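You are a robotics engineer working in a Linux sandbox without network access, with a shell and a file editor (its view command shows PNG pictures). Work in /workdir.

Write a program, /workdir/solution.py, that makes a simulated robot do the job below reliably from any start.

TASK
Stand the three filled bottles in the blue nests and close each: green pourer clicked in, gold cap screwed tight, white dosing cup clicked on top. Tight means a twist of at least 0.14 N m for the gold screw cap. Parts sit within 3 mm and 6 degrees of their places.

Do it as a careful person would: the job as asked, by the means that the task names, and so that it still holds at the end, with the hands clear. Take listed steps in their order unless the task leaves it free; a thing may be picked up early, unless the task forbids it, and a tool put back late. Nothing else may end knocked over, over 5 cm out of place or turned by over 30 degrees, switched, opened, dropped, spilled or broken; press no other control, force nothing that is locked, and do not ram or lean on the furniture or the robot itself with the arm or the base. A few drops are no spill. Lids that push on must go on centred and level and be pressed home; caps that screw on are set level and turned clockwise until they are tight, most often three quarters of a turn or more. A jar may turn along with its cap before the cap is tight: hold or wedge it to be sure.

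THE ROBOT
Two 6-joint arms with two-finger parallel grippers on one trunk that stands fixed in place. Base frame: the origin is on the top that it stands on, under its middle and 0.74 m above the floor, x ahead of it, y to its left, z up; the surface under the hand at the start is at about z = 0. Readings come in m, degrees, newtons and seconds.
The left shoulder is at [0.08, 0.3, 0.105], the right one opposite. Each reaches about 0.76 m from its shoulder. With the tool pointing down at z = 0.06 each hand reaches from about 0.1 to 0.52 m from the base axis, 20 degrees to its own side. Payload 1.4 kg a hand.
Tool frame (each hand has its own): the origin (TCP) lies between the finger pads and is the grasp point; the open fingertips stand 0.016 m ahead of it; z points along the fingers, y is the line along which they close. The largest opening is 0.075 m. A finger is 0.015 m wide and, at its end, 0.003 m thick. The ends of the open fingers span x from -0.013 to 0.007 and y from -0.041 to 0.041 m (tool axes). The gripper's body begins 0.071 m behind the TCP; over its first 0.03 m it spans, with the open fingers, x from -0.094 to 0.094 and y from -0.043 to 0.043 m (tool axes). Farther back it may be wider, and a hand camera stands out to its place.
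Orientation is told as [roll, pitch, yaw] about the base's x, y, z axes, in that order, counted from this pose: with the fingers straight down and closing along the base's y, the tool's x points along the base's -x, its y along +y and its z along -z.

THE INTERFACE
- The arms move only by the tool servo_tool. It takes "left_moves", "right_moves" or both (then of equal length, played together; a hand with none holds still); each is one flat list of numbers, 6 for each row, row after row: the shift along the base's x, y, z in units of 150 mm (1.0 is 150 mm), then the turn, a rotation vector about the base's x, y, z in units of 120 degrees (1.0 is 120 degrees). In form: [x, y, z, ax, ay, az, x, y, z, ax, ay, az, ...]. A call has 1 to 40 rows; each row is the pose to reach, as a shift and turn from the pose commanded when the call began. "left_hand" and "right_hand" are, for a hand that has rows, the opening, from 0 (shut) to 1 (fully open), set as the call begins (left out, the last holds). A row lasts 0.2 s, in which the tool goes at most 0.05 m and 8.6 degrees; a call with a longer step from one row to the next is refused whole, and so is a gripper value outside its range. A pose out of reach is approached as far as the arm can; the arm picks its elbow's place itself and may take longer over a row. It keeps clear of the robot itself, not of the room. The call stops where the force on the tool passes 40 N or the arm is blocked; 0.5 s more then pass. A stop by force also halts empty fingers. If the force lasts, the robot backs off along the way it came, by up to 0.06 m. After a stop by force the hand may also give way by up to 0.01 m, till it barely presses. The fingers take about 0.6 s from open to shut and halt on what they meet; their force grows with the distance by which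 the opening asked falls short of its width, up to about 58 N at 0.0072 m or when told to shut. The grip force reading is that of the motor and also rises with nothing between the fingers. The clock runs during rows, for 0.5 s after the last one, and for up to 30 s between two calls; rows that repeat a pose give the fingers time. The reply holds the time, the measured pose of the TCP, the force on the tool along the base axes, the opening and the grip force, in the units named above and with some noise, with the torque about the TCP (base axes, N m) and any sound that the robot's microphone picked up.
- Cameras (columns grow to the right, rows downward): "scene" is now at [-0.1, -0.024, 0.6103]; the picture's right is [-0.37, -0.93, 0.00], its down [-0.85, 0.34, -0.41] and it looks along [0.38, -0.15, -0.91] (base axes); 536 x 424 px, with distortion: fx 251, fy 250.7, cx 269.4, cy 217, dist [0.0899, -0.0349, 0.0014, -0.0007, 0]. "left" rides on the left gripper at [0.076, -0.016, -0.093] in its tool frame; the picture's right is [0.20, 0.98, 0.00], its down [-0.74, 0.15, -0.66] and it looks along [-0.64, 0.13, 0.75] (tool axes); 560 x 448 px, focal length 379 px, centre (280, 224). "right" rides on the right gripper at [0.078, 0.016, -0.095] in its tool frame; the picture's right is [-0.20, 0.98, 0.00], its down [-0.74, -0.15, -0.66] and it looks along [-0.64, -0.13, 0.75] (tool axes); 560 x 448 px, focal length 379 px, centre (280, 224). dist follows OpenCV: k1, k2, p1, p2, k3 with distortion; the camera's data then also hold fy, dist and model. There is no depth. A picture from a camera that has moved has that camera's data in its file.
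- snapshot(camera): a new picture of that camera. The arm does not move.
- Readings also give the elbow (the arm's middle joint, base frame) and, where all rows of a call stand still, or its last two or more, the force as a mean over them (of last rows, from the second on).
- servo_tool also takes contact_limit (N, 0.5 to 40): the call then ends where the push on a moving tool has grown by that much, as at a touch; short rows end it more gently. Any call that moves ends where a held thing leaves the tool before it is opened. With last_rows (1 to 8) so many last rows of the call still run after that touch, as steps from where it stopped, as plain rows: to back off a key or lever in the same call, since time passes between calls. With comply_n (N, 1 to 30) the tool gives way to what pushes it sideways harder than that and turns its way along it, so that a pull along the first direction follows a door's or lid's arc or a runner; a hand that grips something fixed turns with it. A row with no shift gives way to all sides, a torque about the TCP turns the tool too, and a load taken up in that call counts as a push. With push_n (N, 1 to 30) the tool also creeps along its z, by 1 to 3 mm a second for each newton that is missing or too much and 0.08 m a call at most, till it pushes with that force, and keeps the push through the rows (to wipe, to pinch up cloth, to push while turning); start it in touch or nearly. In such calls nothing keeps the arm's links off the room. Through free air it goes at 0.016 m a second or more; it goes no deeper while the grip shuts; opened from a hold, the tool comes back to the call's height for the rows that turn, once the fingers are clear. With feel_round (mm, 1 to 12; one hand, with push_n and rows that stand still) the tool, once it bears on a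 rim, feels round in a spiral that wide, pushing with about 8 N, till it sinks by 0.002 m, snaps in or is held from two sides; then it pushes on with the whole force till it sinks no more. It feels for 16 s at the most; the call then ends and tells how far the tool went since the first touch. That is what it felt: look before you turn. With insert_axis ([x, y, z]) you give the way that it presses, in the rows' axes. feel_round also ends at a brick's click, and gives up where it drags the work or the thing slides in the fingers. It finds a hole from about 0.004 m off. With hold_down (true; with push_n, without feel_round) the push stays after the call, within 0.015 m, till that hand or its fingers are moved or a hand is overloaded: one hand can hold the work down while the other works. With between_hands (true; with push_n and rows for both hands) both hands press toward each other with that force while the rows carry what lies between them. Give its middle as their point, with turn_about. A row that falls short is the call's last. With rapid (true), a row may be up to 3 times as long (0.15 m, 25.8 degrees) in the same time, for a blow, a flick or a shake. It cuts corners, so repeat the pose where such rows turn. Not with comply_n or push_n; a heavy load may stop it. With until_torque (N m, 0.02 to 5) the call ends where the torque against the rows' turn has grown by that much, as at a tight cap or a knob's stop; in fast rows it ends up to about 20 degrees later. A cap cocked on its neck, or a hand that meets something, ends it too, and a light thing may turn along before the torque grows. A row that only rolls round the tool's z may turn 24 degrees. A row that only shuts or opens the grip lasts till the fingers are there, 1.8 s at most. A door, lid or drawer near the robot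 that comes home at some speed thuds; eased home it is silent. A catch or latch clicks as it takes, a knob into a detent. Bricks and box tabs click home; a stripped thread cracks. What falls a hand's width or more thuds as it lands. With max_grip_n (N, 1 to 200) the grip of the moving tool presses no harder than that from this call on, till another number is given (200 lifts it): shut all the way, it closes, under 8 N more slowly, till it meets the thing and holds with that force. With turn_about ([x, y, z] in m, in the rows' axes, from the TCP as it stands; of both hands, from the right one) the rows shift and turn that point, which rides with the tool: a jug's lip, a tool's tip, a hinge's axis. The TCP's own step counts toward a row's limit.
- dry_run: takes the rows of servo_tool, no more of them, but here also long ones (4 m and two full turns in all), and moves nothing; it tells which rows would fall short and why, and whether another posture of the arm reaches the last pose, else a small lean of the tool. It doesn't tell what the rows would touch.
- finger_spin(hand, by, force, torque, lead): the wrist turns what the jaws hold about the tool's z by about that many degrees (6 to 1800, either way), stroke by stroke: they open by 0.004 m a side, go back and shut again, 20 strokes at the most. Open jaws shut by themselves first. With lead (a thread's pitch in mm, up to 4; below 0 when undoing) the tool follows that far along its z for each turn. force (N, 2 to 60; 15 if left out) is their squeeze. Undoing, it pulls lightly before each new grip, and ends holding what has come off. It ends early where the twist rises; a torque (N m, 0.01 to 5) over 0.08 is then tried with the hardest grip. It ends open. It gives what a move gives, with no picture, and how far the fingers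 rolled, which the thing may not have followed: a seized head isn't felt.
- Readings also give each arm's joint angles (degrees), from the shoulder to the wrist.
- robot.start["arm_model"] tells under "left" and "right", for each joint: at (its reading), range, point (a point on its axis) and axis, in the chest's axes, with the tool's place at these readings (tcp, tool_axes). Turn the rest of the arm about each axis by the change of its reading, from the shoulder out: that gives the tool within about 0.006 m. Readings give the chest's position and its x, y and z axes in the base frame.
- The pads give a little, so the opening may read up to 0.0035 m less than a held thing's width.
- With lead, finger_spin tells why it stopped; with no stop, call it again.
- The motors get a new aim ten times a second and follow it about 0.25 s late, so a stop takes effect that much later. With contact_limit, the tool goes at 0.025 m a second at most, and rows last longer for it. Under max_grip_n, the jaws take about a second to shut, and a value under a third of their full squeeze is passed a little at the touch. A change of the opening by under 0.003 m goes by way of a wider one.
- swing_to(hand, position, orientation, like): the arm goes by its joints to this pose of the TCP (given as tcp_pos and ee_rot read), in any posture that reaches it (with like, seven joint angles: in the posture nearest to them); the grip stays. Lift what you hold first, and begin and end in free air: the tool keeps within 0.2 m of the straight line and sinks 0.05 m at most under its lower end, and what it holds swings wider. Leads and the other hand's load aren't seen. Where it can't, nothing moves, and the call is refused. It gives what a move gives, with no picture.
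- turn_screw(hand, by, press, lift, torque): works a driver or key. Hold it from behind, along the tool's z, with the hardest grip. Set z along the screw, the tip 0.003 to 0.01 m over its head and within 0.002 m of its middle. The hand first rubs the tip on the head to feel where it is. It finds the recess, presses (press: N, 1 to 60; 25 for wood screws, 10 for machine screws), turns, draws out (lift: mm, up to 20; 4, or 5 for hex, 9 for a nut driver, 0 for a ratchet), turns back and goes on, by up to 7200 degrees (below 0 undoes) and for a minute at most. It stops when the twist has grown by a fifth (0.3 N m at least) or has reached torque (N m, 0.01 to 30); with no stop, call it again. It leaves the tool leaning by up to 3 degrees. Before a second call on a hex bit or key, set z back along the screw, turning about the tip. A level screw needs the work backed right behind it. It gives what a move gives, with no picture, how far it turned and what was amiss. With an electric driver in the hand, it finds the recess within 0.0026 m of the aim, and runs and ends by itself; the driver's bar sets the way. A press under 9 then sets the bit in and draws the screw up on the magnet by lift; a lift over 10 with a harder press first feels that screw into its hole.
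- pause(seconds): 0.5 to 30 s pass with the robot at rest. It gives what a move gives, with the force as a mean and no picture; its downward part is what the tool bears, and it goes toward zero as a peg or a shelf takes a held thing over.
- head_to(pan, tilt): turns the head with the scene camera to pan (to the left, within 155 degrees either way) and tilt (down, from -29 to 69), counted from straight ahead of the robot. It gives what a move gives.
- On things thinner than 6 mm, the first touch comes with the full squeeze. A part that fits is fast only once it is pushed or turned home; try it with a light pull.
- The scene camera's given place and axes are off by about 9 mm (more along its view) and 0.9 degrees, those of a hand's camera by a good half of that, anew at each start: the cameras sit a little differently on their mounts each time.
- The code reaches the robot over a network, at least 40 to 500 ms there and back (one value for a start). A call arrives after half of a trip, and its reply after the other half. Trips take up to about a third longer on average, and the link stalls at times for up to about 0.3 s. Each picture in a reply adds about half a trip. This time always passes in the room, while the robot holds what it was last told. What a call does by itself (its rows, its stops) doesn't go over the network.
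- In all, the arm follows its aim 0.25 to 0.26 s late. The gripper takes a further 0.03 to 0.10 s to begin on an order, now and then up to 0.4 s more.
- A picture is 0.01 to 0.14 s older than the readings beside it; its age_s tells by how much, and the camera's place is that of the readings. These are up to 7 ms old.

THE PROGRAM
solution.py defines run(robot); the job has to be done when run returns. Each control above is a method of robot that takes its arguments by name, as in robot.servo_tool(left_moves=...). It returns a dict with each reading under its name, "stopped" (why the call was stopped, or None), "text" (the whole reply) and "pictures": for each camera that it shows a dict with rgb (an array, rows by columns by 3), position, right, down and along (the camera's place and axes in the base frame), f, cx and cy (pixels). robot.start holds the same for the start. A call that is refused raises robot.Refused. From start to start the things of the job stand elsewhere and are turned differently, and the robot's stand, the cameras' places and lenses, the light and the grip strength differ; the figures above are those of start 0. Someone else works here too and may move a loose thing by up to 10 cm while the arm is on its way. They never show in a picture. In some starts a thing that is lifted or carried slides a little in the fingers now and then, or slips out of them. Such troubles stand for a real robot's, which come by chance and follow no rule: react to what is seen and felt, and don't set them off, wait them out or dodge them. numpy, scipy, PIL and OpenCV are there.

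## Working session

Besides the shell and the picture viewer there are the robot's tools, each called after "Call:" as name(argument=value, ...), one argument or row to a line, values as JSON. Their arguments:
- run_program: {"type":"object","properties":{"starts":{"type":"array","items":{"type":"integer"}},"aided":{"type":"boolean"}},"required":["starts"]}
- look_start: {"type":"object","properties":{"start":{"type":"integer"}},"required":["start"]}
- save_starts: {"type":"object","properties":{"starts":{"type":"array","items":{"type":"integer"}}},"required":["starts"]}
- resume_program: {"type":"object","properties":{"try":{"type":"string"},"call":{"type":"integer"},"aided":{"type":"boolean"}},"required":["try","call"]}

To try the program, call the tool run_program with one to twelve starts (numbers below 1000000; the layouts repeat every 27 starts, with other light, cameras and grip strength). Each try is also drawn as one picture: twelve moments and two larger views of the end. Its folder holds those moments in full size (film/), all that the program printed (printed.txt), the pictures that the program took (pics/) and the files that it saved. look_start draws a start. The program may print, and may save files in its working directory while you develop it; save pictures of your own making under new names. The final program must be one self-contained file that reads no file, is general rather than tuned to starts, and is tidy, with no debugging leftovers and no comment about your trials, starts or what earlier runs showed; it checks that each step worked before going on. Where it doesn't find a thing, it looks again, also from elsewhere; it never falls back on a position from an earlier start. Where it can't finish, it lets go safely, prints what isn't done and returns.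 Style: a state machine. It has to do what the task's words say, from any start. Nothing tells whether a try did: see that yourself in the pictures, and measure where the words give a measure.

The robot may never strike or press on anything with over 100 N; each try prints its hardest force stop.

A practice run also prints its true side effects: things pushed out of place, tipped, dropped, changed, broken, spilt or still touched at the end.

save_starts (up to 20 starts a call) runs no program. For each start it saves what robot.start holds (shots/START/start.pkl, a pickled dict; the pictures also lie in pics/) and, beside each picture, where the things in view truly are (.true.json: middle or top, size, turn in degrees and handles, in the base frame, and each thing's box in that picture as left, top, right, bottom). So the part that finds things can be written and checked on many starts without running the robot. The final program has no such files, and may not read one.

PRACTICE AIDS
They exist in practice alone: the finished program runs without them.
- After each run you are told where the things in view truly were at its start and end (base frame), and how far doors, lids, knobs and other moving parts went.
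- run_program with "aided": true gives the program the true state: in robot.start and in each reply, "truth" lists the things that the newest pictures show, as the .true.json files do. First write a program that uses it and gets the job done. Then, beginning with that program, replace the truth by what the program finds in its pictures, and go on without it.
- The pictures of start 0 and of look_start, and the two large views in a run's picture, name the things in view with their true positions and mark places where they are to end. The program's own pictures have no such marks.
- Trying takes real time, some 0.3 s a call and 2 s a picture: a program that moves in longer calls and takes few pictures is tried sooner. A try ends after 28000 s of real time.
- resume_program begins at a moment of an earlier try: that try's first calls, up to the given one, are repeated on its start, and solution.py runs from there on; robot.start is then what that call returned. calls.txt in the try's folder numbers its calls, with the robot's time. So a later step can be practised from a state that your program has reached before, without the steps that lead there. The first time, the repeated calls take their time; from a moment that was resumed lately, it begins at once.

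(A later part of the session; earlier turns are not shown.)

```bash
cd /workdir && cat src/p1_kin.py src/p2_vision.py
```

```text
"""Stand three bottles in their nests and close each with pourer, screw cap and dosing cup.

The arm next to the nests does the job. It maps the bench with its hand camera and calibrates itself on the same
pictures. Each part is then taken, lined up with its place by eye, put in, and checked by sight, sound and twist."""
import heapq
import re
from contextlib import suppress
from functools import cached_property
from itertools import product

import cv2
import numpy as np
from scipy.optimize import least_squares
from scipy.spatial import Delaunay
from scipy.spatial.transform import Rotation

rad, deg, norm = np.radians, np.degrees, np.linalg.norm
UP = np.array([0.0, 0.0, 1.0])


# ---------------------------------------------------------------- arm geometry
# Joint vectors are (azimuth, shoulder, elbow, wrist pitch, wrist yaw, roll), alike for both arms.

TOOL_DOWN = np.diag([-1.0, 1.0, -1.0])
SHOULDER, UPPER_ARM, FOREARM, WRIST_LINK = (0.02, 0.105), 0.264, (0.245, 0.06), 0.074
WRIST_TO_TCP = np.array([0.044, 0.0, 0.1662])
JOINT_LOW, JOINT_HIGH = rad([-145, -86, -86, -176, -86, -115]), rad([145, 116, 83, -3, 86, 115])
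STRETCHED_ELBOW = rad(-66)
JOINT_STIFFNESS = np.array([80.0, 80.0, 80.0, 10.0, 10.0, 10.0])


def turn(vector):
    return Rotation.from_rotvec(vector).as_matrix()


def turn_between(new, old):
    return Rotation.from_matrix(new @ np.swapaxes(old, -1, -2)).as_rotvec()


def about(axis, angle):
    """Rotation matrices about base axis 0, 1 or 2, for any array of angles."""
    angle = np.asarray(angle, float)
    i, j = (axis + 1) % 3, (axis + 2) % 3
    out = np.zeros(angle.shape + (3, 3))
    out[..., axis, axis] = 1
    out[..., i, i] = out[..., j, j] = np.cos(angle)
    out[..., j, i] = np.sin(angle)
    out[..., i, j] = -np.sin(angle)
    return out


def tool_down(yaw, pitch=0.0):
    """Fingers down; a negative pitch swings the tips away from the hand camera."""
    return about(2, yaw) @ about(1, pitch) @ TOOL_DOWN


def yaw_of(rot):
    return np.arctan2(-rot[0, 1], rot[1, 1])


def apply(rot, vector):
    return (rot @ np.asarray(vector, float)[..., None])[..., 0]


def unit(vector):
    return vector / norm(vector, axis=-1, keepdims=True)


def wrap(angle):
    return (angle + np.pi) % (2 * np.pi) - np.pi


class Chain:
    """Kinematics of one arm; all methods take single poses or arrays of them."""

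    def __init__(self, hand):
        self.side = 1 if hand == "left" else -1
        self.base = np.array([0.06, 0.3 * self.side, 0.0])

    def links(self, q):
        """Shoulder, elbow, wrist pitch joint, wrist centre, and the frames of the links after them."""
        swing = about(2, q[..., 0])
        frames = [swing @ about(1, q[..., 1:n].sum(-1)) for n in (2, 3, 4)]
        frames.append(frames[2] @ about(0, q[..., 4]) @ about(2, q[..., 5]) @ TOOL_DOWN)
        points = [self.base + swing @ [SHOULDER[0], 0, SHOULDER[1]]]
        for frame, link in zip(frames, ([0, 0, UPPER_ARM], [FOREARM[0], 0, FOREARM[1]], [0, 0, -WRIST_LINK])):
            points.append(points[-1] + frame @ link)
        return points, frames

    def pose(self, q):
        points, frames = self.links(q)
        return points[3] + frames[3] @ WRIST_TO_TCP, frames[3]

    def joints(self, position, rot):
        """Inverse kinematics; NaN where the arm is too short by more than a reading can be off."""
        wrist = position - rot @ WRIST_TO_TCP - self.base
        azimuth = np.arctan2(wrist[..., 1], wrist[..., 0])
        local = about(2, -azimuth) @ rot @ TOOL_DOWN
        pitch = np.arctan2(local[..., 0, 2], local[..., 2, 2])
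        yaw = -np.arcsin(np.clip(local[..., 1, 2], -1, 1))
        roll = np.arctan2(local[..., 1, 0], local[..., 1, 1])
        out = np.hypot(wrist[..., 0], wrist[..., 1]) + WRIST_LINK * np.sin(pitch) - SHOULDER[0]
        up = wrist[..., 2] + WRIST_LINK * np.cos(pitch) - SHOULDER[1]
        fore = np.hypot(*FOREARM)
        cosine = (out ** 2 + up ** 2 - UPPER_ARM ** 2 - fore ** 2) / (2 * UPPER_ARM * fore)
        bend = np.arccos(np.where(np.abs(cosine) < 1.01, np.clip(cosine, -1, 1), np.nan))
        shoulder = np.arctan2(out, up) - np.arctan2(fore * np.sin(bend), UPPER_ARM + fore * np.cos(bend))
        elbow = bend - np.arctan2(*FOREARM)
        return np.stack([azimuth, shoulder, elbow, pitch - shoulder - elbow, yaw, roll], -1)

    def jacobian(self, q):
        """Rows: the TCP's shift and turn for a unit turn of each joint."""
        points, frames = self.links(q)
        tcp = points[3] + frames[3] @ WRIST_TO_TCP
        axes = np.array([UP] + [frames[0][:, 1]] * 3 + [frames[2][:, 0], -frames[3][:, 2]])
        return np.c_[np.cross(axes, tcp - np.array([self.base] + points + points[3:])), axes]

    def polar(self, radius, azimuth, height):
        return self.base + np.stack([radius * np.cos(azimuth), radius * np.sin(azimuth), height], -1)

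    def bearing(self, point):
        offset = np.asarray(point)[..., :2] - self.base[:2]
        return norm(offset, axis=-1), np.arctan2(offset[..., 1], offset[..., 0])


def within_limits(q, slack=0.0):
    return np.all((q >= JOINT_LOW - slack) & (q <= JOINT_HIGH + slack), axis=-1)
from p1_kin import *  # build: drop


# ---------------------------------------------------------------- the things

class Shape:
    """A turned part. Profiles are (radius, height) in mm: convex pieces give its outline, and core the stretch by
    whose tint it is known. Rims are rings on its wall, each with the sign of the change of shade above it; sign is
    that of the change from outside the outline to inside, 0 if it may be either."""

    def __init__(self, kind, pieces, core, tint, contrast, rims=(), floor=0.0, bulk=None, sign=1):
        self.kind, self.tint, self.contrast, self.floor, self.sign = kind, tint, contrast, floor * 1e-3, sign
        self.pieces = [np.array(piece) * 1e-3 for piece in pieces]
        self.bulk = [np.array(piece) * 1e-3 for piece in bulk or pieces]
        self.rims = [(np.array([[radius, z]]) * 1e-3, sign) for radius, z, sign in rims]
        self.core = np.array(core) * 1e-3
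        self.middle = self.core[:, 1].mean()
        self.radius, self.height = np.concatenate(self.bulk).max(0)


NECK, SHOULDER_SLOPE = [(11.65, 75), (11.55, 92.9)], [(17.75, 66.6), (16.95, 69.1), (15.45, 72.1), (11.2, 75)]
BOTTLE_BULK = [NECK, [(17.5, 0)] + SHOULDER_SLOPE]
POURER_HEAD, POURER_PLUG = [(10.5, 8.5), (10.65, 16.8), (9.9, 17.7)], [(7.55, 0), (8.5, 1.5), (8.8, 9)]
SHAPES = {shape.kind: shape for shape in (
    Shape("nest", [[(27.8, 7.1), (27.85, 32.15)]], [(28, 10), (28, 32)], 0.1, 0.16),
    Shape("bottle", [NECK, SHOULDER_SLOPE], [(17.5, 66), (11.5, 93)], 0.85, 0.45, bulk=BOTTLE_BULK),
    Shape("pourer", [POURER_HEAD, POURER_PLUG], [(9, 1), (10.5, 18)], 0.08, 0.12, floor=4),
    Shape("cap", [[(14.25, 0.6), (14.2, 22.65), (12.8, 23.5)]], [(14, 1), (13.7, 23)], 0.012, 0.05, floor=4),
    Shape("cup", [[(18, -0.3), (16.8, 24), (15.75, 25.3)]], [(16.7, 18), (16.7, 25)], -0.25, 0.15,
          rims=[(16.85, 24.2, 1)], floor=4, sign=0))}
CLOSE_SHAPES = dict(
    SHAPES,
    bottle=Shape("bottle", [NECK, SHOULDER_SLOPE], [(12, 73), (10, 86)], 0.85, 0.45, [(17.75, 6, -1)], bulk=BOTTLE_BULK),
    cup=Shape("cup", [[(18, -0.3), (16.8, 24), (15.75, 25.3)]], [(16.7, 18), (16.7, 25)], -0.7, 0.15,
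              rims=[(17.45, 8, 1), (17.35, 16, 1), (16.85, 24.2, 1)], floor=4, sign=0))
MOUNTED_SHAPES = dict(CLOSE_SHAPES, bottle=SHAPES["bottle"],
                      pourer=Shape("pourer", [POURER_HEAD], [(10.5, 9), (10.5, 18)], 0.08, 0.12))
SHOULDER_RING = Shape("bottle", [NECK, SHOULDER_SLOPE], [(19.5, 66), (19.5, 68)], 0.6, 0.45)
FALLEN_BOTTLE = Shape("bottle", BOTTLE_BULK, [(8, 82), (8, 90)], 0.85, 0.45, [(17.75, 6, -1), (17.75, 66.6, 1)], sign=0)
BURNT = 248  # pixels brighter than this have lost their colour; a cap's top often is
CIRCLE = np.stack([np.cos(np.arange(64) * np.pi / 32), np.sin(np.arange(64) * np.pi / 32)], -1)

# The gripper in tool axes; finger points count y from the pad's face.
FINGERTIP = np.array([6.7, 1.4, 16.0]) * 1e-3
FINGER = [np.array(piece) * 1e-3 for piece in (
    [(6.7, 0, 16), (6.7, 3, 16), (-4, 0, 16), (-4, 3, 16), (8.2, 7, -12), (8.2, 0, -12), (-20, 0, -12)],
    [(8.2, 7, -12), (8.2, 0, -12), (-20, 0, -12), (8, 22.5, -48.7), (8, 27, -72), (9, 0, -72), (-55, 0, -72)])]


def axes_round(axis):
    first = unit(np.cross(axis, [1.0, 0, 0] if abs(axis[0]) < 0.8 else [0, 1.0, 0]))
    return np.stack([first, np.cross(axis, first), axis])


class Picture:
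    """One hand camera picture. Points are in the camera's axes unless said otherwise."""

    def __init__(self, data):
        self.rgb = np.array(data["rgb"], np.uint8)
        self.focal, self.centre = data["f"], np.array([data["cx"], data["cy"]])
        self.size = np.array(self.rgb.shape[1::-1])
        self.hidden = np.zeros(self.rgb.shape[:2], np.uint8)
        self.gradients = {}

    def release(self):
        """Drop the images derived from the picture; they are worked out again if they are needed."""
        self.gradients = {}
        for name in ("balanced", "tints"):
            self.__dict__.pop(name, None)

    def project(self, points):
        return points[..., :2] / np.maximum(points[..., 2:], 1e-3) * self.focal + self.centre

    def rays(self, pixels):
        flat = (np.asarray(pixels, float) - self.centre) / self.focal
        return np.concatenate([flat, np.ones_like(flat[..., :1])], -1)

    def sample(self, image, pixels):
        grid = (pixels - 0.5).astype(np.float32)
        return cv2.remap(image, grid[..., 0], grid[..., 1], cv2.INTER_LINEAR, borderMode=cv2.BORDER_REPLICATE)

    def shows(self, pixels, hidden=None):
        inside = np.all((pixels > 2) & (pixels < self.size - 2), -1)
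        index = np.clip(pixels, 0, self.size - 1).astype(int)
        return inside & ((self.hidden if hidden is None else hidden)[index[..., 1], index[..., 0]] == 0)

    def covered(self, bodies, margin=2):
        """The hidden mask with the convex hulls of some sets of points added."""
        mask = np.zeros_like(self.hidden)
        for points in bodies:
            hull = cv2.convexHull(np.clip(self.project(points) - 0.5, -4e3, 4e3).astype(np.float32))
            cv2.fillConvexPoly(mask, np.round(hull * 8).astype(np.int32), 1, shift=3)
        disc = cv2.getStructuringElement(cv2.MORPH_ELLIPSE, (2 * margin + 1,) * 2)
        return self.hidden | cv2.dilate(mask, disc)

    @cached_property
    def balanced(self):
        """The colours with the bench's grey, where it isn't burnt out, taken as 1."""
        pixels = self.rgb[::4, ::4][self.hidden[::4, ::4] == 0].astype(np.float32)
        pixels = pixels[pixels.max(1) <= max(BURNT, np.percentile(pixels.max(1), 10))]
        level = pixels.mean(1)
        plain = (level >= np.median(level)) & (np.ptp(pixels, axis=1) < 0.45 * level)
        return self.rgb / np.maximum(np.median(pixels[plain] if plain.sum() > 50 else pixels, 0), 10)

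    @cached_property
    def tints(self):
        """For each kind, an image that is high on things of that kind."""
        red, green, blue = cv2.split(cv2.GaussianBlur(self.balanced, (0, 0), 0.8))
        total = red + green + blue + 0.3
        return {"nest": (blue - np.maximum(red, 0.7 * green)) * 1.5 / total,
                "pourer": (green - np.maximum(red, blue)) * 2 / total,
                "cap": np.where(self.rgb.min(2) > BURNT, np.float32(0.02), (np.minimum(red, green) - blue) * 2 / total),
                "bottle": -np.log(blue + 0.12) + 3 * np.clip((red - green) / total, -0.1, 0.1),
                "cup": np.log(np.minimum(np.minimum(red, green), blue) + 0.1)}

    def shade(self, kind):
        """An image in which a clear edge of a thing of that kind steps up by about 1 a pixel toward the thing."""
        red, green, blue = cv2.split(self.balanced)
        if kind == "cap":
            return 80 * (np.minimum(red, green) - blue) / (red + green + blue + 0.5)
        if kind == "bottle":
            return -10 * (green ** 2.2 + blue ** 2.2)
        weights = {"nest": (-14, 0, 12), "pourer": (-21, 36, -15), "cup": (12, 10, 6)}[kind]
        return self.balanced @ np.array(weights, np.float32)

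    def steps(self, kind, pixels, normals, signs):
        """How steeply the shade changes across the normals: in the sense of the signs, or either way for 0."""
        if kind not in self.gradients:
            shade = cv2.GaussianBlur(self.shade(kind), (0, 0), 0.7)
            self.gradients[kind] = np.stack(np.gradient(shade)[::-1], -1)
            if kind == "bottle":  # dark glass before dark things shows only faint edges
                self.gradients[kind] *= np.clip(4 / (0.1 - cv2.blur(cv2.erode(shade, np.ones((9, 9))), (5, 5))), 1, 4)[..., None]
        rise = -np.sum(self.sample(self.gradients[kind], pixels) * normals, -1)
        return np.where(signs == 0, np.abs(rise), signs * rise)

    def edges(self, kind, pixels, normals, signs, reach, hidden):
        """Distance along each normal to the nearest strong edge, and that edge's strength."""
        marks = np.arange(-reach - 0.5, reach + 0.51, 0.5)
        normals, along = normals[:, None], normals[:, None, ::-1] * [-1, 1]
        line = pixels[:, None] + marks[:, None] * normals
        slope = sum(self.steps(kind, line + k * along, normals, signs[:, None]) for k in (-1, 0, 1)) / 3
        rows = np.arange(len(slope))
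        peak = np.argmax((slope * np.exp(-0.5 * (marks / (0.9 * reach)) ** 2))[:, 1:-1], 1) + 1
        for _ in range(2):
            uphill = (slope[rows, peak + 1] > slope[rows, peak]) * 1 - (slope[rows, peak - 1] > slope[rows, peak])
            peak = np.clip(peak + uphill, 1, len(marks) - 2)
        before, best, after = (slope[rows, peak + k] for k in (-1, 0, 1))
        offset = marks[peak] + 0.25 * np.clip((before - after) / np.minimum(before - 2 * best + after, -1e-6), -2, 2)
        return offset, np.clip(best, 0, 1) * self.shows(pixels + offset[:, None] * normals[:, 0], hidden)


def solid(piece, foot, axis):
    """Points on a turned profile that stands at foot."""
    rings = np.concatenate([np.c_[CIRCLE * radius, np.full(len(CIRCLE), z)] for radius, z in piece])
    return foot + rings @ axes_round(axis)


def outline(picture, shape, foot, axis):
    """Points, about 2.5 pixels apart, where the shape shows an edge, with their normals in the picture and signs."""
    loops = []
    for piece in shape.pieces + [ring for ring, _ in shape.rims]:
        corners = solid(piece, foot, axis)
        corners = corners[cv2.convexHull(picture.project(corners).astype(np.float32), returnPoints=False)[:, 0]]
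        pixels = picture.project(corners)
        sides = np.roll(pixels, -1, 0) - pixels
        lengths = norm(sides, axis=1) + 1e-9
        normals = sides[:, ::-1] * [1, -1] / lengths[:, None]
        normals *= np.sign(np.sum(normals * (pixels - pixels.mean(0))))
        ends = np.r_[0, np.cumsum(lengths)]
        marks = np.linspace(0, ends[-1], int(np.clip(ends[-1] / 2.5, 20, 160)), endpoint=False)
        side = np.searchsorted(ends, marks, "right") - 1
        share = ((marks - ends[side]) / lengths[side])[:, None]
        points = corners[side] * (1 - share) + np.roll(corners, -1, 0)[side] * share
        loops.append((points, normals[side], normals, np.sum(pixels * normals, 1)))
    signs = [shape.sign] * len(shape.pieces) + [-sign * np.sign(foot @ axis + ring[0, 1]) for ring, sign in shape.rims]
    kept = []
    for i, (points, normals, _, _) in enumerate(loops):
        if i < len(shape.pieces):
            outside = [(picture.project(points) @ other[2].T - other[3]).max(1) for other in loops[:len(shape.pieces)]]
            keep = np.all([gap > (j < i) for j, gap in enumerate(outside) if j != i] + [points[:, 2] > 0], 0)
        else:
            keep = np.sum(unit(points - points.mean(0)) * unit(np.cross(axis, np.cross(axis, points))), 1) > 0.45
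        kept.append((points[keep], normals[keep], np.full(keep.sum(), signs[i])))
    return [np.concatenate(column) for column in zip(*kept)]


def scan(picture, shape, foot, axis, spans, hidden=None):
    """The foot at which the outline meets the most edges, among shifts of up to plus or minus each span."""
    points, normals, signs = outline(picture, shape, foot, axis)
    if len(points) < 8:
        return foot
    step = 1.3 * norm(foot + axis * shape.middle) / picture.focal
    shares = [np.linspace(-1, 1, 2 * int(norm(span) / step) + 3) for span in spans]
    shares = np.stack(np.meshgrid(*shares), -1).reshape(-1, len(spans))
    scores = []
    for shifts in np.array_split(shares @ spans, len(shares) // 2000 + 1):
        pixels = picture.project((points[::2] + shifts[:, None]).astype(np.float32))
        visible = picture.shows(pixels, hidden)
        strength = np.clip(picture.steps(shape.kind, pixels, normals[::2], signs[::2]), -1, 1)
        scores.append(np.sum(strength * visible, 1) / (visible.sum(1) + 0.1 * len(points)))
    return foot + shares[np.argmax(np.concatenate(scores) - 0.01 * norm(shares, axis=1))] @ spans


class Fit:
    """A shape fitted to the edges in a picture: its foot and axis, how well they are known, and the match.

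    If level, the foot keeps its height along the axis; lean is about how far the axis may be off."""

    def __init__(self, picture, shape, foot, axis, hidden=None, reaches=(2.5, 2, 2), level=False, lean=1e-5):
        prior = np.diag([0.03 ** -2] * 3 + [lean ** -2] * 3)
        prior[:3, :3] += level * np.outer(axis, axis) / 2e-5 ** 2
        self.picture, self.shape, self.foot, self.axis = picture, shape, foot, axis
        self.match = self.seen = 0.0
        moved = np.zeros(6)
        for reach in reaches:
            points, normals, signs = outline(picture, shape, self.foot, self.axis)
            if len(points) < 8 or self.middle[2] < 0.04:
                self.match = 0.0
                return
            pixels = picture.project(points)
            offset, strength = picture.edges(shape.kind, pixels, normals, signs, reach, hidden)
            slopes = np.c_[normals, -np.sum(normals * points[:, :2] / points[:, 2:], 1)] * picture.focal / points[:, 2:]
            slopes = np.c_[slopes, np.cross(points - self.foot, slopes)]
            shift = np.zeros(6)
            for scale in (reach / 2, reach / 3, reach / 3):
                weight = strength / (1 + ((offset - slopes @ shift) / scale) ** 2) ** 2
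                information = slopes.T @ (slopes * weight[:, None])
                shift = np.linalg.solve(information + prior, slopes.T @ (weight * offset) - prior @ moved)
            moved += shift
            self.foot, self.axis, self.information = foot + moved[:3], turn(moved[3:]) @ axis, information[:3, :3] + np.eye(3)
            visible = picture.shows(pixels, hidden)
            hits = (np.abs(offset - slopes @ shift) < 0.9) * np.minimum(2 * strength, 1)
            self.seen, self.match = visible.mean(), np.sum(hits * visible) / max(visible.sum(), 1)
        inside = picture.project(solid(shape.core * [0.8, 1], self.foot, self.axis))
        inside = inside[picture.shows(inside, hidden)]
        if len(inside) < 8 or np.median(picture.sample(picture.tints[shape.kind], inside[None])) < shape.tint:
            self.match = 0.0

    @property
    def middle(self):
        return self.foot + self.axis * self.shape.middle

    @property
    def spread(self):
        """The covariance of the place; the distance, read from the size, is the least sure."""
        return (np.linalg.inv(self.information) + np.eye(3) * (0.0012 * norm(self.middle)) ** 2
                + np.outer(self.middle, self.middle) * 0.012 ** 2)

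    def good(self, seen=0.5):
        return self.match > 0.62 and self.seen > seen


def notice(picture, shape, up, height, floor):
    """Rough feet of upright things of one kind on a level plane, best first, found by their colour.

    up is the vertical in camera axes and height the camera's height; floor is that of the plane."""
    tint = picture.tints[shape.kind]
    level = axes_round(up)
    pixels = np.stack(np.meshgrid(np.arange(1.5, picture.size[0], 3), np.arange(1.5, picture.size[1], 3)), -1).reshape(-1, 2)
    busy = cv2.dilate(tint, np.ones((9, 9))) - cv2.blur(tint, (101, 101))
    rays = picture.rays(pixels)
    fall = -rays @ up
    keep = (fall > 0.3) & (picture.sample(busy, pixels[None])[0] > 0.4 * shape.contrast if len(pixels) < 32000 else True)
    drop = height - floor - shape.middle
    middles = (rays[keep] * (drop / fall[keep])[:, None]) @ level[:2].T
    if drop < 0.03 or not len(middles):
        return []
    spokes = CIRCLE[::3]
    scales = drop / (height - floor - shape.core[:, 1])
    extent = middles @ spokes.T * scales[:, None, None] + (shape.core[:, 0] * scales)[:, None, None]
    ring = extent.argmax(0)
    centres, radii = middles[:, None] * scales[ring][..., None], (shape.core[:, 0] * scales)[ring][..., None]
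    inner, outer = (picture.project((centres + radii * k * spokes) @ level[:2] - drop * up) for k in (0.78, 1.25))
    visible = picture.shows(inner) & picture.shows(outer)
    step = np.clip((picture.sample(tint, inner) - picture.sample(tint, outer)) / shape.contrast, -1, 1)
    score = np.sum(step * visible, 1) / np.maximum(visible.sum(1), 0.7 * len(spokes))
    score += 0.05 * np.mean(visible * np.abs(step), 1)
    feet = []
    while len(feet) < 8 and score.max() > 0.5:
        best = middles[score.argmax()]
        near = norm(middles - best, axis=1) < 1.5 * shape.radius
        top = near & (score > score.max() - 0.05)
        feet.append(middles[top].mean(0) @ level[:2] - (height - floor) * up)
        score[near] = 0
    return feet


def find_fingertip(grey, guess):
    """The topmost point of the dark finger near a guessed pixel, or None."""
    left, top = np.maximum(np.round(guess).astype(int) - 50, 0)
    window = cv2.resize(cv2.GaussianBlur(grey, (0, 0), 0.7)[top:top + 120, left:left + 100], None, fx=4, fy=4)
    dark = window < (np.percentile(window, 4) + np.percentile(window, 70)) / 2
    count, labels = cv2.connectedComponents(dark.astype(np.uint8))
    if count < 2 or not labels[-1].any():
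        return None
    rows, columns = np.nonzero(labels == np.bincount(labels[-1])[1:].argmax() + 1)
    if rows.min() == 0:
        return None
    return np.array([(columns[rows < rows.min() + 10].mean() + 0.5) / 4 + left, rows.min() / 4 + top])
```

```bash
cd /workdir && cat src/p3_calib.py src/p4_arm.py
```

```text
from p2_vision import *  # build: drop


# ---------------------------------------------------------------- calibration and map

def camera_pose(data):
    left, _, right = np.linalg.svd(np.stack([data["right"], data["down"], data["along"]], 1))
    return np.array(data["position"], float), left @ right


def read_pose(reply, hand):
    rot = Rotation.from_euler("xyz", reply[hand + "_ee_rot"], degrees=True).as_matrix()
    return np.array(reply[hand + "_tcp_pos"], float), rot @ TOOL_DOWN


class Calibration:
    """How the true hand and its camera differ from what the motors report.

    Values: six joint offsets, four sags under gravity, the camera's turn and shift on its mount, and the
    arm's height over the bench."""

    SPREAD = np.r_[rad([0.05, 2, 2, 2, 2, 2]), rad([1, 1, 1, 1]), rad([0.7] * 3), [0.005] * 3, 0.002]

    def __init__(self, chain, hand, start):
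        self.chain = chain
        tcp, tool = read_pose(start, hand)
        place, axes = camera_pose(start["pictures"][hand])
        self.given_place, self.given_axes = tool.T @ (place - tcp), tool.T @ axes
        self.values = np.zeros(len(self.SPREAD))
        self.tips = []

    def joints_of(self, data):
        """The joint readings at which a picture was taken."""
        place, axes = camera_pose(data)
        tool = axes @ self.given_axes.T
        return self.chain.joints(place - tool @ self.given_place, tool)

    def mount(self, values=None):
        values = self.values if values is None else values
        return self.given_place + values[13:16], turn(values[10:13]) @ self.given_axes

    def error(self, q, values=None):
        values = self.values if values is None else values
        upper, fore, hand = np.sin(q[..., 1]), np.cos(q[..., 1:3].sum(-1)) - 0.8, np.sin(q[..., 1:4].sum(-1))
        error = np.zeros_like(q) + values[:6]
        error[..., 1] += values[6] * upper + values[7] * fore
        error[..., 2] += values[8] * fore
        error[..., 3] += values[9] * hand
        return error

    def tool(self, q, values=None):
        values = self.values if values is None else values
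        tcp, rot = self.chain.pose(q + self.error(q, values))
        return tcp + UP * values[16], rot

    def camera(self, q, values=None):
        (tcp, rot), (place, axes) = self.tool(q, values), self.mount(values)
        return tcp + rot @ place, rot @ axes

    def joints_for(self, tcp, rot):
        """The joint readings at which the hand truly has this pose."""
        true = self.chain.joints(tcp - UP * self.values[16], rot)
        return true - self.error(true - self.error(true))

    def to_camera(self, points, values=None):
        place, axes = self.mount(values)
        return (points - place) @ axes

    def tip_errors(self, values):
        """How far, in units of their noise, the fingertips are seen from where they should be."""
        if not self.tips:
            return np.zeros(0)
        points = self.to_camera(np.array([point for point, _ in self.tips]), values)
        return ((points[:, :2] / points[:, 2:] - [ray[:2] for _, ray in self.tips]) / 0.0008).ravel()

    def adjust(self, things):
        """Fit the values and the things' places to all their sightings; returns each sighting's misfit."""
        fits = [fit for thing in things for fit in thing.fits]
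        which = np.repeat(np.arange(len(things)), [len(thing.fits) for thing in things])
        q = np.array([fit.picture.q for fit in fits])
        seen = np.array([fit.middle for fit in fits])
        roots = np.linalg.inv(np.linalg.cholesky(np.array([fit.spread for fit in fits])))
        raised = np.outer([fit.shape.middle for fit in fits], UP)
        feet, floors = np.array([thing.foot for thing in things]), np.array([thing.shape.floor for thing in things])
        count = len(self.values)

        def errors(values):
            place, axes = self.camera(q, values)
            whiten = roots @ np.swapaxes(axes, 1, 2)
            return apply(whiten, feet[which] + raised - place) - apply(roots, seen), whiten

        for softness in (1e3, 1e2, 9, 9, 9):
            error, whiten = errors(self.values)
            tips = self.tip_errors(self.values)
            nudged = self.values + 1e-6 * np.eye(count)
            slopes = np.zeros((len(which), 3, count + feet.size))
            slopes[..., :count] = np.stack([(errors(values)[0] - error) / 1e-6 for values in nudged], -1)
            for axis in range(3):
                slopes[np.arange(len(which)), :, count + 3 * which + axis] = whiten[..., axis]
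            weight = 1 / np.sqrt(1 + np.sum(error ** 2, 1) / softness)
            slopes = (slopes * weight[:, None, None]).reshape(-1, slopes.shape[-1])
            tip_slopes = np.stack([(self.tip_errors(values) - tips) / 1e-6 for values in nudged], -1)
            lift = feet[:, 2] - floors
            firmness = np.c_[np.ones((len(feet), 2)), 1 / (0.0003 ** 2 + lift ** 2 / softness)].ravel()
            firmness = np.r_[self.SPREAD ** -2, firmness]
            normal = slopes.T @ slopes + np.diag(firmness)
            pull = slopes.T @ (error * weight[:, None]).ravel() + firmness * np.r_[self.values, np.outer(lift, UP).ravel()]
            normal[:count, :count] += tip_slopes.T @ tip_slopes
            pull[:count] += tip_slopes.T @ tips
            step = np.linalg.solve(normal, -pull)
            self.values = self.values + step[:count]
            feet = feet + step[count:].reshape(-1, 3)
        for thing, foot in zip(things, feet):
            thing.foot = foot
        return norm(errors(self.values)[0], axis=1)

    def learn_mount(self, pictures, opening):
        """Place the camera on the hand by the two fingertips, which stay put while the background changes."""
        grey = np.median([picture.rgb.mean(2, np.float32) for picture in pictures], 0)
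        for side in (1, -1):
            point = (FINGERTIP + [0, opening / 2, 0]) * [1, side, 1]
            pixel = find_fingertip(grey, pictures[0].project(self.to_camera(point)))
            if pixel is not None:
                self.tips.append((point, pictures[0].rays(pixel)))
        self.values = least_squares(lambda values: np.r_[self.tip_errors(values), values / self.SPREAD],
                                    self.values, x_scale=self.SPREAD).x

    def hide_fingers(self, picture, opening):
        fingers = [self.to_camera((piece + [0, opening / 2, 0]) * [1, side, 1]) for piece in FINGER for side in (1, -1)]
        picture.hidden = picture.covered(fingers, 3)
        picture.hidden[int(0.89 * picture.size[1]):] = 1

    def place_of(self, fit, floor=None):
        """The foot of a fitted shape in the base frame; with a floor, the likeliest place on that."""
        place, axes = self.camera(fit.picture.q)
        foot = place + axes @ fit.middle - UP * fit.shape.middle
        if floor is None:
            return foot
        column = axes @ fit.spread @ axes[2]
        return foot + column * (floor - foot[2]) / column[2]

    def locate(self, picture, shape, foot, aside, above, hidden=None, lean=1e-5):
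        """The fit of an upright shape that stands within these distances of a spot; above = 0 fixes its height."""
        place, axes = self.camera(picture.q)
        spans = (axes * [[aside], [aside], [above]])[:3 if above else 2]
        rough = scan(picture, shape, (foot - place) @ axes, axes[2], spans, hidden)
        return Fit(picture, shape, rough, axes[2], hidden, level=not above, lean=lean)

    def stands(self, fit, slack):
        """Whether the fit's size agrees, within a share of its distance, with a thing on its usual floor."""
        return fit.good() and norm(self.place_of(fit) - self.place_of(fit, fit.shape.floor)) < slack * norm(fit.middle)

    def detect(self, picture, slack):
        """Fits of the upright things in a picture; where two claim the same spot, the better one."""
        place, axes = self.camera(picture.q)
        fits = [Fit(picture, shape, foot, axes[2], reaches=(6, 4, 2.5, 2))
                for shape in SHAPES.values() for foot in notice(picture, shape, axes[2], place[2], shape.floor)]
        kept = []
        for fit in sorted(fits, key=lambda fit: -fit.match):
            apart = [norm(unit(fit.middle) - unit(other.middle)) * norm(fit.middle) for other in kept]
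            if self.stands(fit, slack) and min(apart, default=1) > 0.012:
                kept.append(fit)
        return kept

    def locate_fallen(self, picture, foot, heading):
        """The match, foot and heading of a bottle that lies on the bench about as given."""
        shape, (place, axes) = FALLEN_BOTTLE, self.camera(picture.q)
        rough = scan(picture, shape, (foot - place) @ axes, heading @ axes, 0.01 * axes[:2])
        fit = Fit(picture, shape, rough, heading @ axes, reaches=(6, 4, 2.5, 2), lean=rad(1))
        ray, axis = axes @ fit.middle, axes @ fit.axis
        lies = fit.seen > 0.4 and abs(axis[2]) < 0.25 and abs(place[2] + ray[2] - shape.radius) < 0.06 * norm(ray)
        trace(None, "fallen", fit, place + ray, axis)  # build: drop
        heading = unit(axis * [1, 1, 0])
        return fit.match * lies, place + ray * (shape.radius - place[2]) / ray[2] - heading * shape.middle, heading

    def detect_fallen(self, picture):
        """The foot and heading of a bottle that lies on the bench, or None; all headings are tried from each dark spot."""
        shape, (place, axes), tint = FALLEN_BOTTLE, self.camera(picture.q), picture.tints["bottle"]
        dark = cv2.morphologyEx(np.uint8((tint > shape.tint) & (picture.hidden == 0)), cv2.MORPH_OPEN, np.ones((5, 5)))
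        _, _, boxes, centres = cv2.connectedComponentsWithStats(dark)
        found = [(0.62,)]
        for area, ray in zip(boxes[1:, 4], picture.rays(centres[1:])):
            depth = (shape.radius - place[2]) / (axes[2] @ ray)
            if 0 < depth < 0.55 and 1.5e-4 < area * (depth / picture.focal) ** 2 < 1.5e-3:
                for heading in CIRCLE[::2] @ np.eye(3)[:2]:
                    label = picture.project(ray * depth - np.outer(np.linspace(0.03, 0.06, 7), heading @ axes))
                    if np.mean(picture.shows(label) & (picture.sample(tint, label[None])[0] < 0.3)) > 0.3:
                        found.append(self.locate_fallen(picture, place + axes @ ray * depth - 0.081 * heading, heading))
        picture.release()
        return max(found, key=lambda sight: sight[0])[1:] or None


class Thing:
    """Something that stands on the bench or in the tray, with the fits that tell where."""

    def __init__(self, shape, foot):
        self.shape, self.kind, self.foot = shape, shape.kind, foot
        self.fits, self.doubt, self.gone = [], 0, False
        self.stack, self.unfastened = [], False  # of a nest: the parts fitted, and whether one more sits loose on them


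def gather(calibration, fits, things, gate):
    """Add each fit to the thing that it shows, or to a new one."""
    for fit in fits:
        foot = calibration.place_of(fit, fit.shape.floor)
        near = [thing for thing in things
                if thing.kind == fit.shape.kind and not thing.gone and norm((thing.foot - foot)[:2]) < gate]
        if not near:
            near = [Thing(fit.shape, foot)]
            things += near
        min(near, key=lambda thing: norm(thing.foot - foot)).fits.append(fit)


def map_out(calibration, pictures):
    """Calibrate the arm on a series of overlapping pictures, and return the things that they show."""
    things, fits = [], []
    for picture in pictures:
        found = calibration.detect(picture, 0.15)
        picture.release()
        fits.append(found)
        gather(calibration, [fit for fit in found if fit.match > 0.75], things, 0.025)
        if any(len(thing.fits) > 1 for thing in things):
            calibration.adjust(things)
    for slack, gate in ((0.08, 0.018), (0.06, 0.012)):
        things = []
        for picture, found in zip(pictures, fits):
            up = calibration.camera(picture.q)[1][2]
            found[:] = [Fit(picture, fit.shape, fit.foot, up, reaches=(3, 2)) for fit in found]
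            picture.release()
            gather(calibration, [fit for fit in found if calibration.stands(fit, slack)], things, gate)
        if things:
            calibration.adjust(things)
    return things
from p3_calib import *  # build: drop


# ---------------------------------------------------------------- moving

FULL_OPENING, EMPTY_OPENING = 0.075, 0.012
RING, CRUISE = 0.2, 0.17  # radius and height at which the hand swings round its base


class Halt(Exception):
    """A move ended early or could not be made."""


class Arm:
    """One arm. Poses are true ones, as the calibration has them; joint vectors are the motors' readings."""

    def __init__(self, robot, hand):
        self.robot, self.hand, self.chain = robot, hand, Chain(hand)
        self.calibration = Calibration(self.chain, hand, robot.start)
        self.clicks = 0  # clicks heard, less the pops of parts that came loose again
        self.read(robot.start)
        self.aim, self.trim = self.q, np.zeros(6)

    def read(self, reply):
        self.q = self.chain.joints(*read_pose(reply, self.hand))
        self.opening = reply[self.hand + "_opening"]
        self.wrench = np.r_[reply[self.hand + "_wrist_force"], reply[self.hand + "_wrist_torque"]]
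        sounds = " ".join(re.findall(r"heard:.*", reply.get("text", "")))
        self.clicks += sounds.count("snap") + sounds.count("click") - sounds.count("pop")

    @property
    def pose(self):
        return self.calibration.tool(self.q)

    def snapshot(self):
        data = self.robot.snapshot(camera=self.hand)["pictures"][self.hand]
        picture = Picture(data)
        picture.q = self.calibration.joints_of(data)
        self.calibration.hide_fingers(picture, self.opening)
        return picture

    def rows(self, path):
        (start, facing), (places, rots) = self.chain.pose(self.aim), self.chain.pose(np.asarray(path))
        rows = np.c_[(places - start) / 0.15, turn_between(rots, facing) / rad(120)]
        return {self.hand + "_moves": rows.ravel().tolist()}

    def paced(self, path, step, angle):
        """How many steps of this length or angle each point of a path of joint vectors lies from its start."""
        places, rots = self.chain.pose(path)
        turns = norm(turn_between(rots[1:], rots[:-1]), axis=1)
        return np.r_[0, np.cumsum(np.maximum(norm(np.diff(places, axis=0), axis=1) / step, turns / angle) + 1e-9)]

    def play(self, path, step=0.03):
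        """Go through the joint vectors, easing in and out, at most step metres a row."""
        path = finer(np.vstack([self.aim, checked(path)]))
        marks = self.paced(path, step, rad(8))
        pieces = int(marks[-1] / 25) + 1
        ease = np.linspace(0, 1, int(1.5 * marks[-1] / pieces) + 2)[1:]
        for piece in range(pieces):
            rows = along(path, marks, (piece + ease ** 2 * (3 - 2 * ease)) * marks[-1] / pieces)
            self.send(np.vstack([rows, rows[-1]]))

    def send(self, path, **options):
        """One call. A stop leaves the aim where the tool is; a row out of reach leaves it as near as it came."""
        try:
            reply = self.robot.servo_tool(**self.rows(checked(path)), **options)
        except self.robot.Refused as refusal:
            raise Halt(str(refusal)) from refusal
        self.read(reply)
        before, self.aim = np.vstack([self.aim, path]), path[-1]
        if reply["stopped"]:
            self.aim, self.trim = self.q, np.zeros(6)
            raise Halt(reply["stopped"])
        short = re.search(r"out of reach.*?\(row (\d+):.*?short by ([\d.]+) m and ([\d.]+)", reply["text"])
        if short:
            ends = before[int(short[1]) - 1:][:2]
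            missed = max(float(short[2]) / 0.004, float(short[3])) / self.paced(ends, 0.004, rad(1))[-1]
            self.aim = ends[1] + (ends[0] - ends[1]) * min(missed, 1)
            if self.paced(np.array([self.aim, path[-1]]), 0.012, rad(6))[-1] > 1:
                raise Halt("a pose is out of reach")

    def grip(self, opening, force=None):
        options = {self.hand + "_hand": min(opening / FULL_OPENING, 1.0)}
        if force:
            options["max_grip_n"] = force
        self.send([self.aim] * (6 if force else 3), **options)

    def allowed(self, path):
        """Which of at most 40 joint vectors the robot would reach, going through them in turn."""
        path = np.asarray(path)
        reached = np.cumprod(within_limits(path, rad(0.8))) > 0
        if reached.any():
            try:
                text = self.robot.dry_run(**self.rows(path[reached]))["text"]
            except self.robot.Refused:
                return reached & False
            for rows in re.findall(r"fall short: rows? ([\d, ]+)", text):
                reached[[int(row) - 1 for row in re.findall(r"\d+", rows)]] = False
        return reached

    def first_refused(self, path):
        """The first joint vector on the way through a path that the robot would not reach, or None."""
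        path = finer(np.vstack([self.aim, path]))
        marks = self.paced(path, 0.02, rad(10))
        rows = along(path, marks, np.linspace(0, marks[-1], min(int(marks[-1]) + 3, 41))[1:])
        return next(iter(rows[~self.allowed(rows)]), None)

    def travel(self, legs, step=0.03):
        """Play free moves; where the arm comes to rest then tells what it has really been told."""
        self.trim = np.zeros(6)
        for leg in legs:
            self.play(leg, step)
            self.aim = self.aim + 0.3 * (self.q - self.aim)

    def loaded(self, tcp, rot, force):
        """The aim at which the soft joints hold the tool in this pose and press with this force."""
        q = self.calibration.joints_for(tcp, rot)
        return q + self.trim + self.chain.jacobian(q)[:, :3] @ force / JOINT_STIFFNESS

    def move(self, tcp, rot, force=(0, 0, 0), step=0.01):
        self.play([self.loaded(tcp, rot, force)], step)

    def settle(self, tcp, rot, tolerance=0.0005):
        """Move to a pose in free air, and trim the aim until the readings agree with it."""
        self.move(tcp, rot)
        for _ in range(3):
            if norm((self.pose[0] - tcp) * [1, 1, 0.5]) < tolerance:
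                return
            self.correct(tcp, rot)
            self.move(tcp, rot)

    def correct(self, tcp, rot):
        self.trim = np.clip(self.trim + self.calibration.joints_for(tcp, rot) - self.q, -rad(2), rad(2))

    def reach(self, tcp, rot, most_lean=0.0):
        """Joints for poses, the tool leaning outward as little as it must; NaN where that isn't enough."""
        tcp, rot = np.asarray(tcp), np.asarray(rot)
        swing = about(2, self.chain.bearing(tcp)[1])
        best = np.full(np.broadcast_shapes(tcp.shape[:-1], rot.shape[:-2]) + (6,), np.nan)
        for lean in np.arange(most_lean, -1e-9, -rad(2)):
            q = self.calibration.joints_for(tcp, swing @ about(1, -lean) @ np.swapaxes(swing, -1, -2) @ rot)
            best = np.where((within_limits(q) & (q[..., 2] > STRETCHED_ELBOW))[..., None], q, best)
        return best


def checked(path):
    if not np.isfinite(path).all():
        raise Halt("a pose is out of reach")
    return path


def finer(path, angle=rad(3)):
    counts = np.nan_to_num(np.abs(np.diff(path, axis=0)).max(1) / angle).astype(int) + 1
    return np.vstack([path[:1]] + [np.linspace(a, b, n + 1)[1:] for a, b, n in zip(path, path[1:], counts)])


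def along(path, marks, wanted):
    return np.stack([np.interp(wanted, marks, joint) for joint in path.T], -1)


# ---------------------------------------------------------------- keeping clear

# Spheres (x, y, z, radius) in the right tool's axes; for the fingers, y counts from the pad's face.
FINGER_SPHERES = np.array([(1, 2, 11, 6), (-1, 3, -4, 9), (-8, 7, -24, 15), (-17, 12, -52, 22)]) * 1e-3
HAND_SPHERES = np.array([(x, y, -96, 26) for x in (-74, -44, -14) for y in (-24, 24)]
                        + [(82, 16, -100, 24), (40, 10, -110, 24), (-44, 0, -130, 38), (-44, 0, -170, 38)]) * 1e-3
MAST_FOOT, MAST_TOP, MAST_RADIUS = np.array([0.043, 0.0, 0.0]), np.array([-0.205, 0.0, 0.6]), 0.02
LANDMARKS = np.array([(0, 0, 0), (80, 0, -90), (-90, 0, -90)]) * 1e-3  # points that tell two poses of a hand apart


class Planner:
    """Finds ways for an arm among upright cylinders, each (x, y, radius, top), and past the robot's mast."""

    def __init__(self, arm, cylinders, opening, load=()):
        self.arm, self.chain, self.refused = arm, arm.chain, []
        fixed = [(0, 0, 0.048, 0.06), (*(self.chain.base[:2] * [1, -1]), 0.07, 0.45)]
        self.cylinders = np.array(list(cylinders) + fixed)
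        fingers = [(FINGER_SPHERES + [0, opening / 2, 0, 0]) * [1, side, 1, 1] for side in (1, -1)]
        self.spheres = np.vstack([*fingers, HAND_SPHERES * [1, -self.chain.side, 1, 1], np.reshape(load, (-1, 4))])

    def clearance(self, path):
        """The least gap along a path of joint vectors; -1 if a part of it is out of reach."""
        return self.gaps(finer(np.asarray(path), rad(2))).min() if np.isfinite(path).all() else -1.0

    def gaps(self, q):
        """For each joint vector, the gap to the things, to the mast, and to poses that the robot has refused."""
        tcp, rot = self.arm.calibration.tool(q)
        (_, elbow, wrist, centre), frames = self.chain.links(q + self.arm.calibration.error(q))
        links = [elbow * share + wrist * (1 - share) for share in np.linspace(0, 1, 6)] + [centre + 0.064 * frames[2][..., 0]]
        centres = np.concatenate([tcp[:, None] + self.spheres[:, :3] @ np.swapaxes(rot, 1, 2), np.stack(links, 1)], 1)
        radii = np.r_[self.spheres[:, 3], np.full(len(links), 0.036)]
        aside = norm(centres[..., None, :2] - self.cylinders[:, :2], axis=-1) - self.cylinders[:, 2]
        over = centres[..., 2:] - self.cylinders[:, 3]
        things = np.hypot(np.maximum(aside, 0), np.maximum(over, 0)).min(-1)
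        mast = norm(np.cross(centres - MAST_FOOT, unit(MAST_TOP - MAST_FOOT)), axis=-1) - MAST_RADIUS
        gaps = (np.minimum(things, mast) - radii).min(-1)
        if self.refused:
            apart = norm(self.landmarks(q)[:, None] - self.landmarks(np.array(self.refused)), axis=-1)
            gaps = np.minimum(gaps, apart.max(-1).min(-1) - 0.01)
        return gaps

    def landmarks(self, q):
        tcp, rot = self.chain.pose(q)
        return tcp[:, None] + LANDMARKS @ np.swapaxes(rot, 1, 2)

    def waypoints(self, ends, pitch):
        """Joints of places at about cruising height: all round the arm's base, and in a fan out to each end."""
        spots = list(product((0.15, 0.18, RING, 0.24), rad(np.arange(-135, 136, 15)), [CRUISE], rad([-90, -45, 0, 45, 90])))
        for tcp, rot in zip(*self.arm.calibration.tool(ends)):
            radius, azimuth = self.chain.bearing(tcp)
            turns = [wrap(yaw_of(rot) - azimuth), *rad([-90, 0, 90])]
            radii = [radius, radius + 0.02] + list(np.arange(RING, radius - 0.02, 0.04))
            spots += product(radii, azimuth + rad(np.arange(-30, 31, 10)), (CRUISE, CRUISE - 0.025), turns)
        radius, azimuth, height, turned = np.array(spots).T
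        q = self.arm.reach(self.chain.polar(radius, azimuth, height), tool_down(azimuth + turned, pitch), rad(16))
        return q[np.isfinite(q[:, 0])]

    def route(self, goal, then=(), pitch=0.0):
        """Joint vectors that lead to the goal's with as much room as there is, such that the robot will go along
        them and on through then; or None."""
        ends = np.array([self.arm.q, goal])
        nodes = np.vstack([ends, self.waypoints(ends, pitch)])
        for _ in range(6):
            gaps, way = self.gaps(nodes), None
            for wanted in (0.016, 0.005):
                if way is None:
                    usable = (gaps > wanted) | (np.arange(len(nodes)) < 2)
                    way = self.shortest(nodes[usable], np.minimum(gaps[usable] - 0.003, wanted))
            if way is None:
                break
            refused = self.arm.first_refused([*way, *then])
            if refused is None:
                return way
            ending = self.landmarks(finer(np.array([goal, *then])))
            if norm(ending - self.landmarks(refused[None]), axis=-1).max(-1).min() < 0.02:
                break
            self.refused.append(refused)
        return None

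    def shortest(self, nodes, needed):
        """A* from node 0 to node 1. Long swings are made near the base, where nothing tall and unmapped stands."""
        places = self.arm.calibration.tool(nodes)[0]
        radius, azimuth = self.chain.bearing(places)

        def effort(a):
            return norm(places - places[a], axis=1) + 0.04 * np.abs(nodes[:, 5] - nodes[a, 5])

        ahead, came, queue = 1.8 * effort(1), {}, [(0.0, 0.0, 0, 0)]
        for _ in range(1500):
            while queue and queue[0][3] in came:
                heapq.heappop(queue)
            if not queue:
                break
            _, spent, before, node = heapq.heappop(queue)
            if node and self.clearance(nodes[[before, node]]) < min(needed[before], needed[node]):
                continue
            came[node] = before
            if node == 1:
                way = [1]
                while came[way[0]]:
                    way.insert(0, came[way[0]])
                return nodes[way]
            outer = np.maximum(radius, radius[node])
            low = np.maximum(CRUISE - 0.02 - np.minimum(places[:, 2], places[node, 2]), 0)
            cost = spent + effort(node) + 0.03 + 25 * low * norm((places - places[node])[:, :2], axis=1)
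            for other in np.flatnonzero((outer < 0.245) | (outer * np.abs(azimuth - azimuth[node]) < 0.12)):
                if other not in came:
                    heapq.heappush(queue, (cost[other] + ahead[other], cost[other], node, other))
        return None
```

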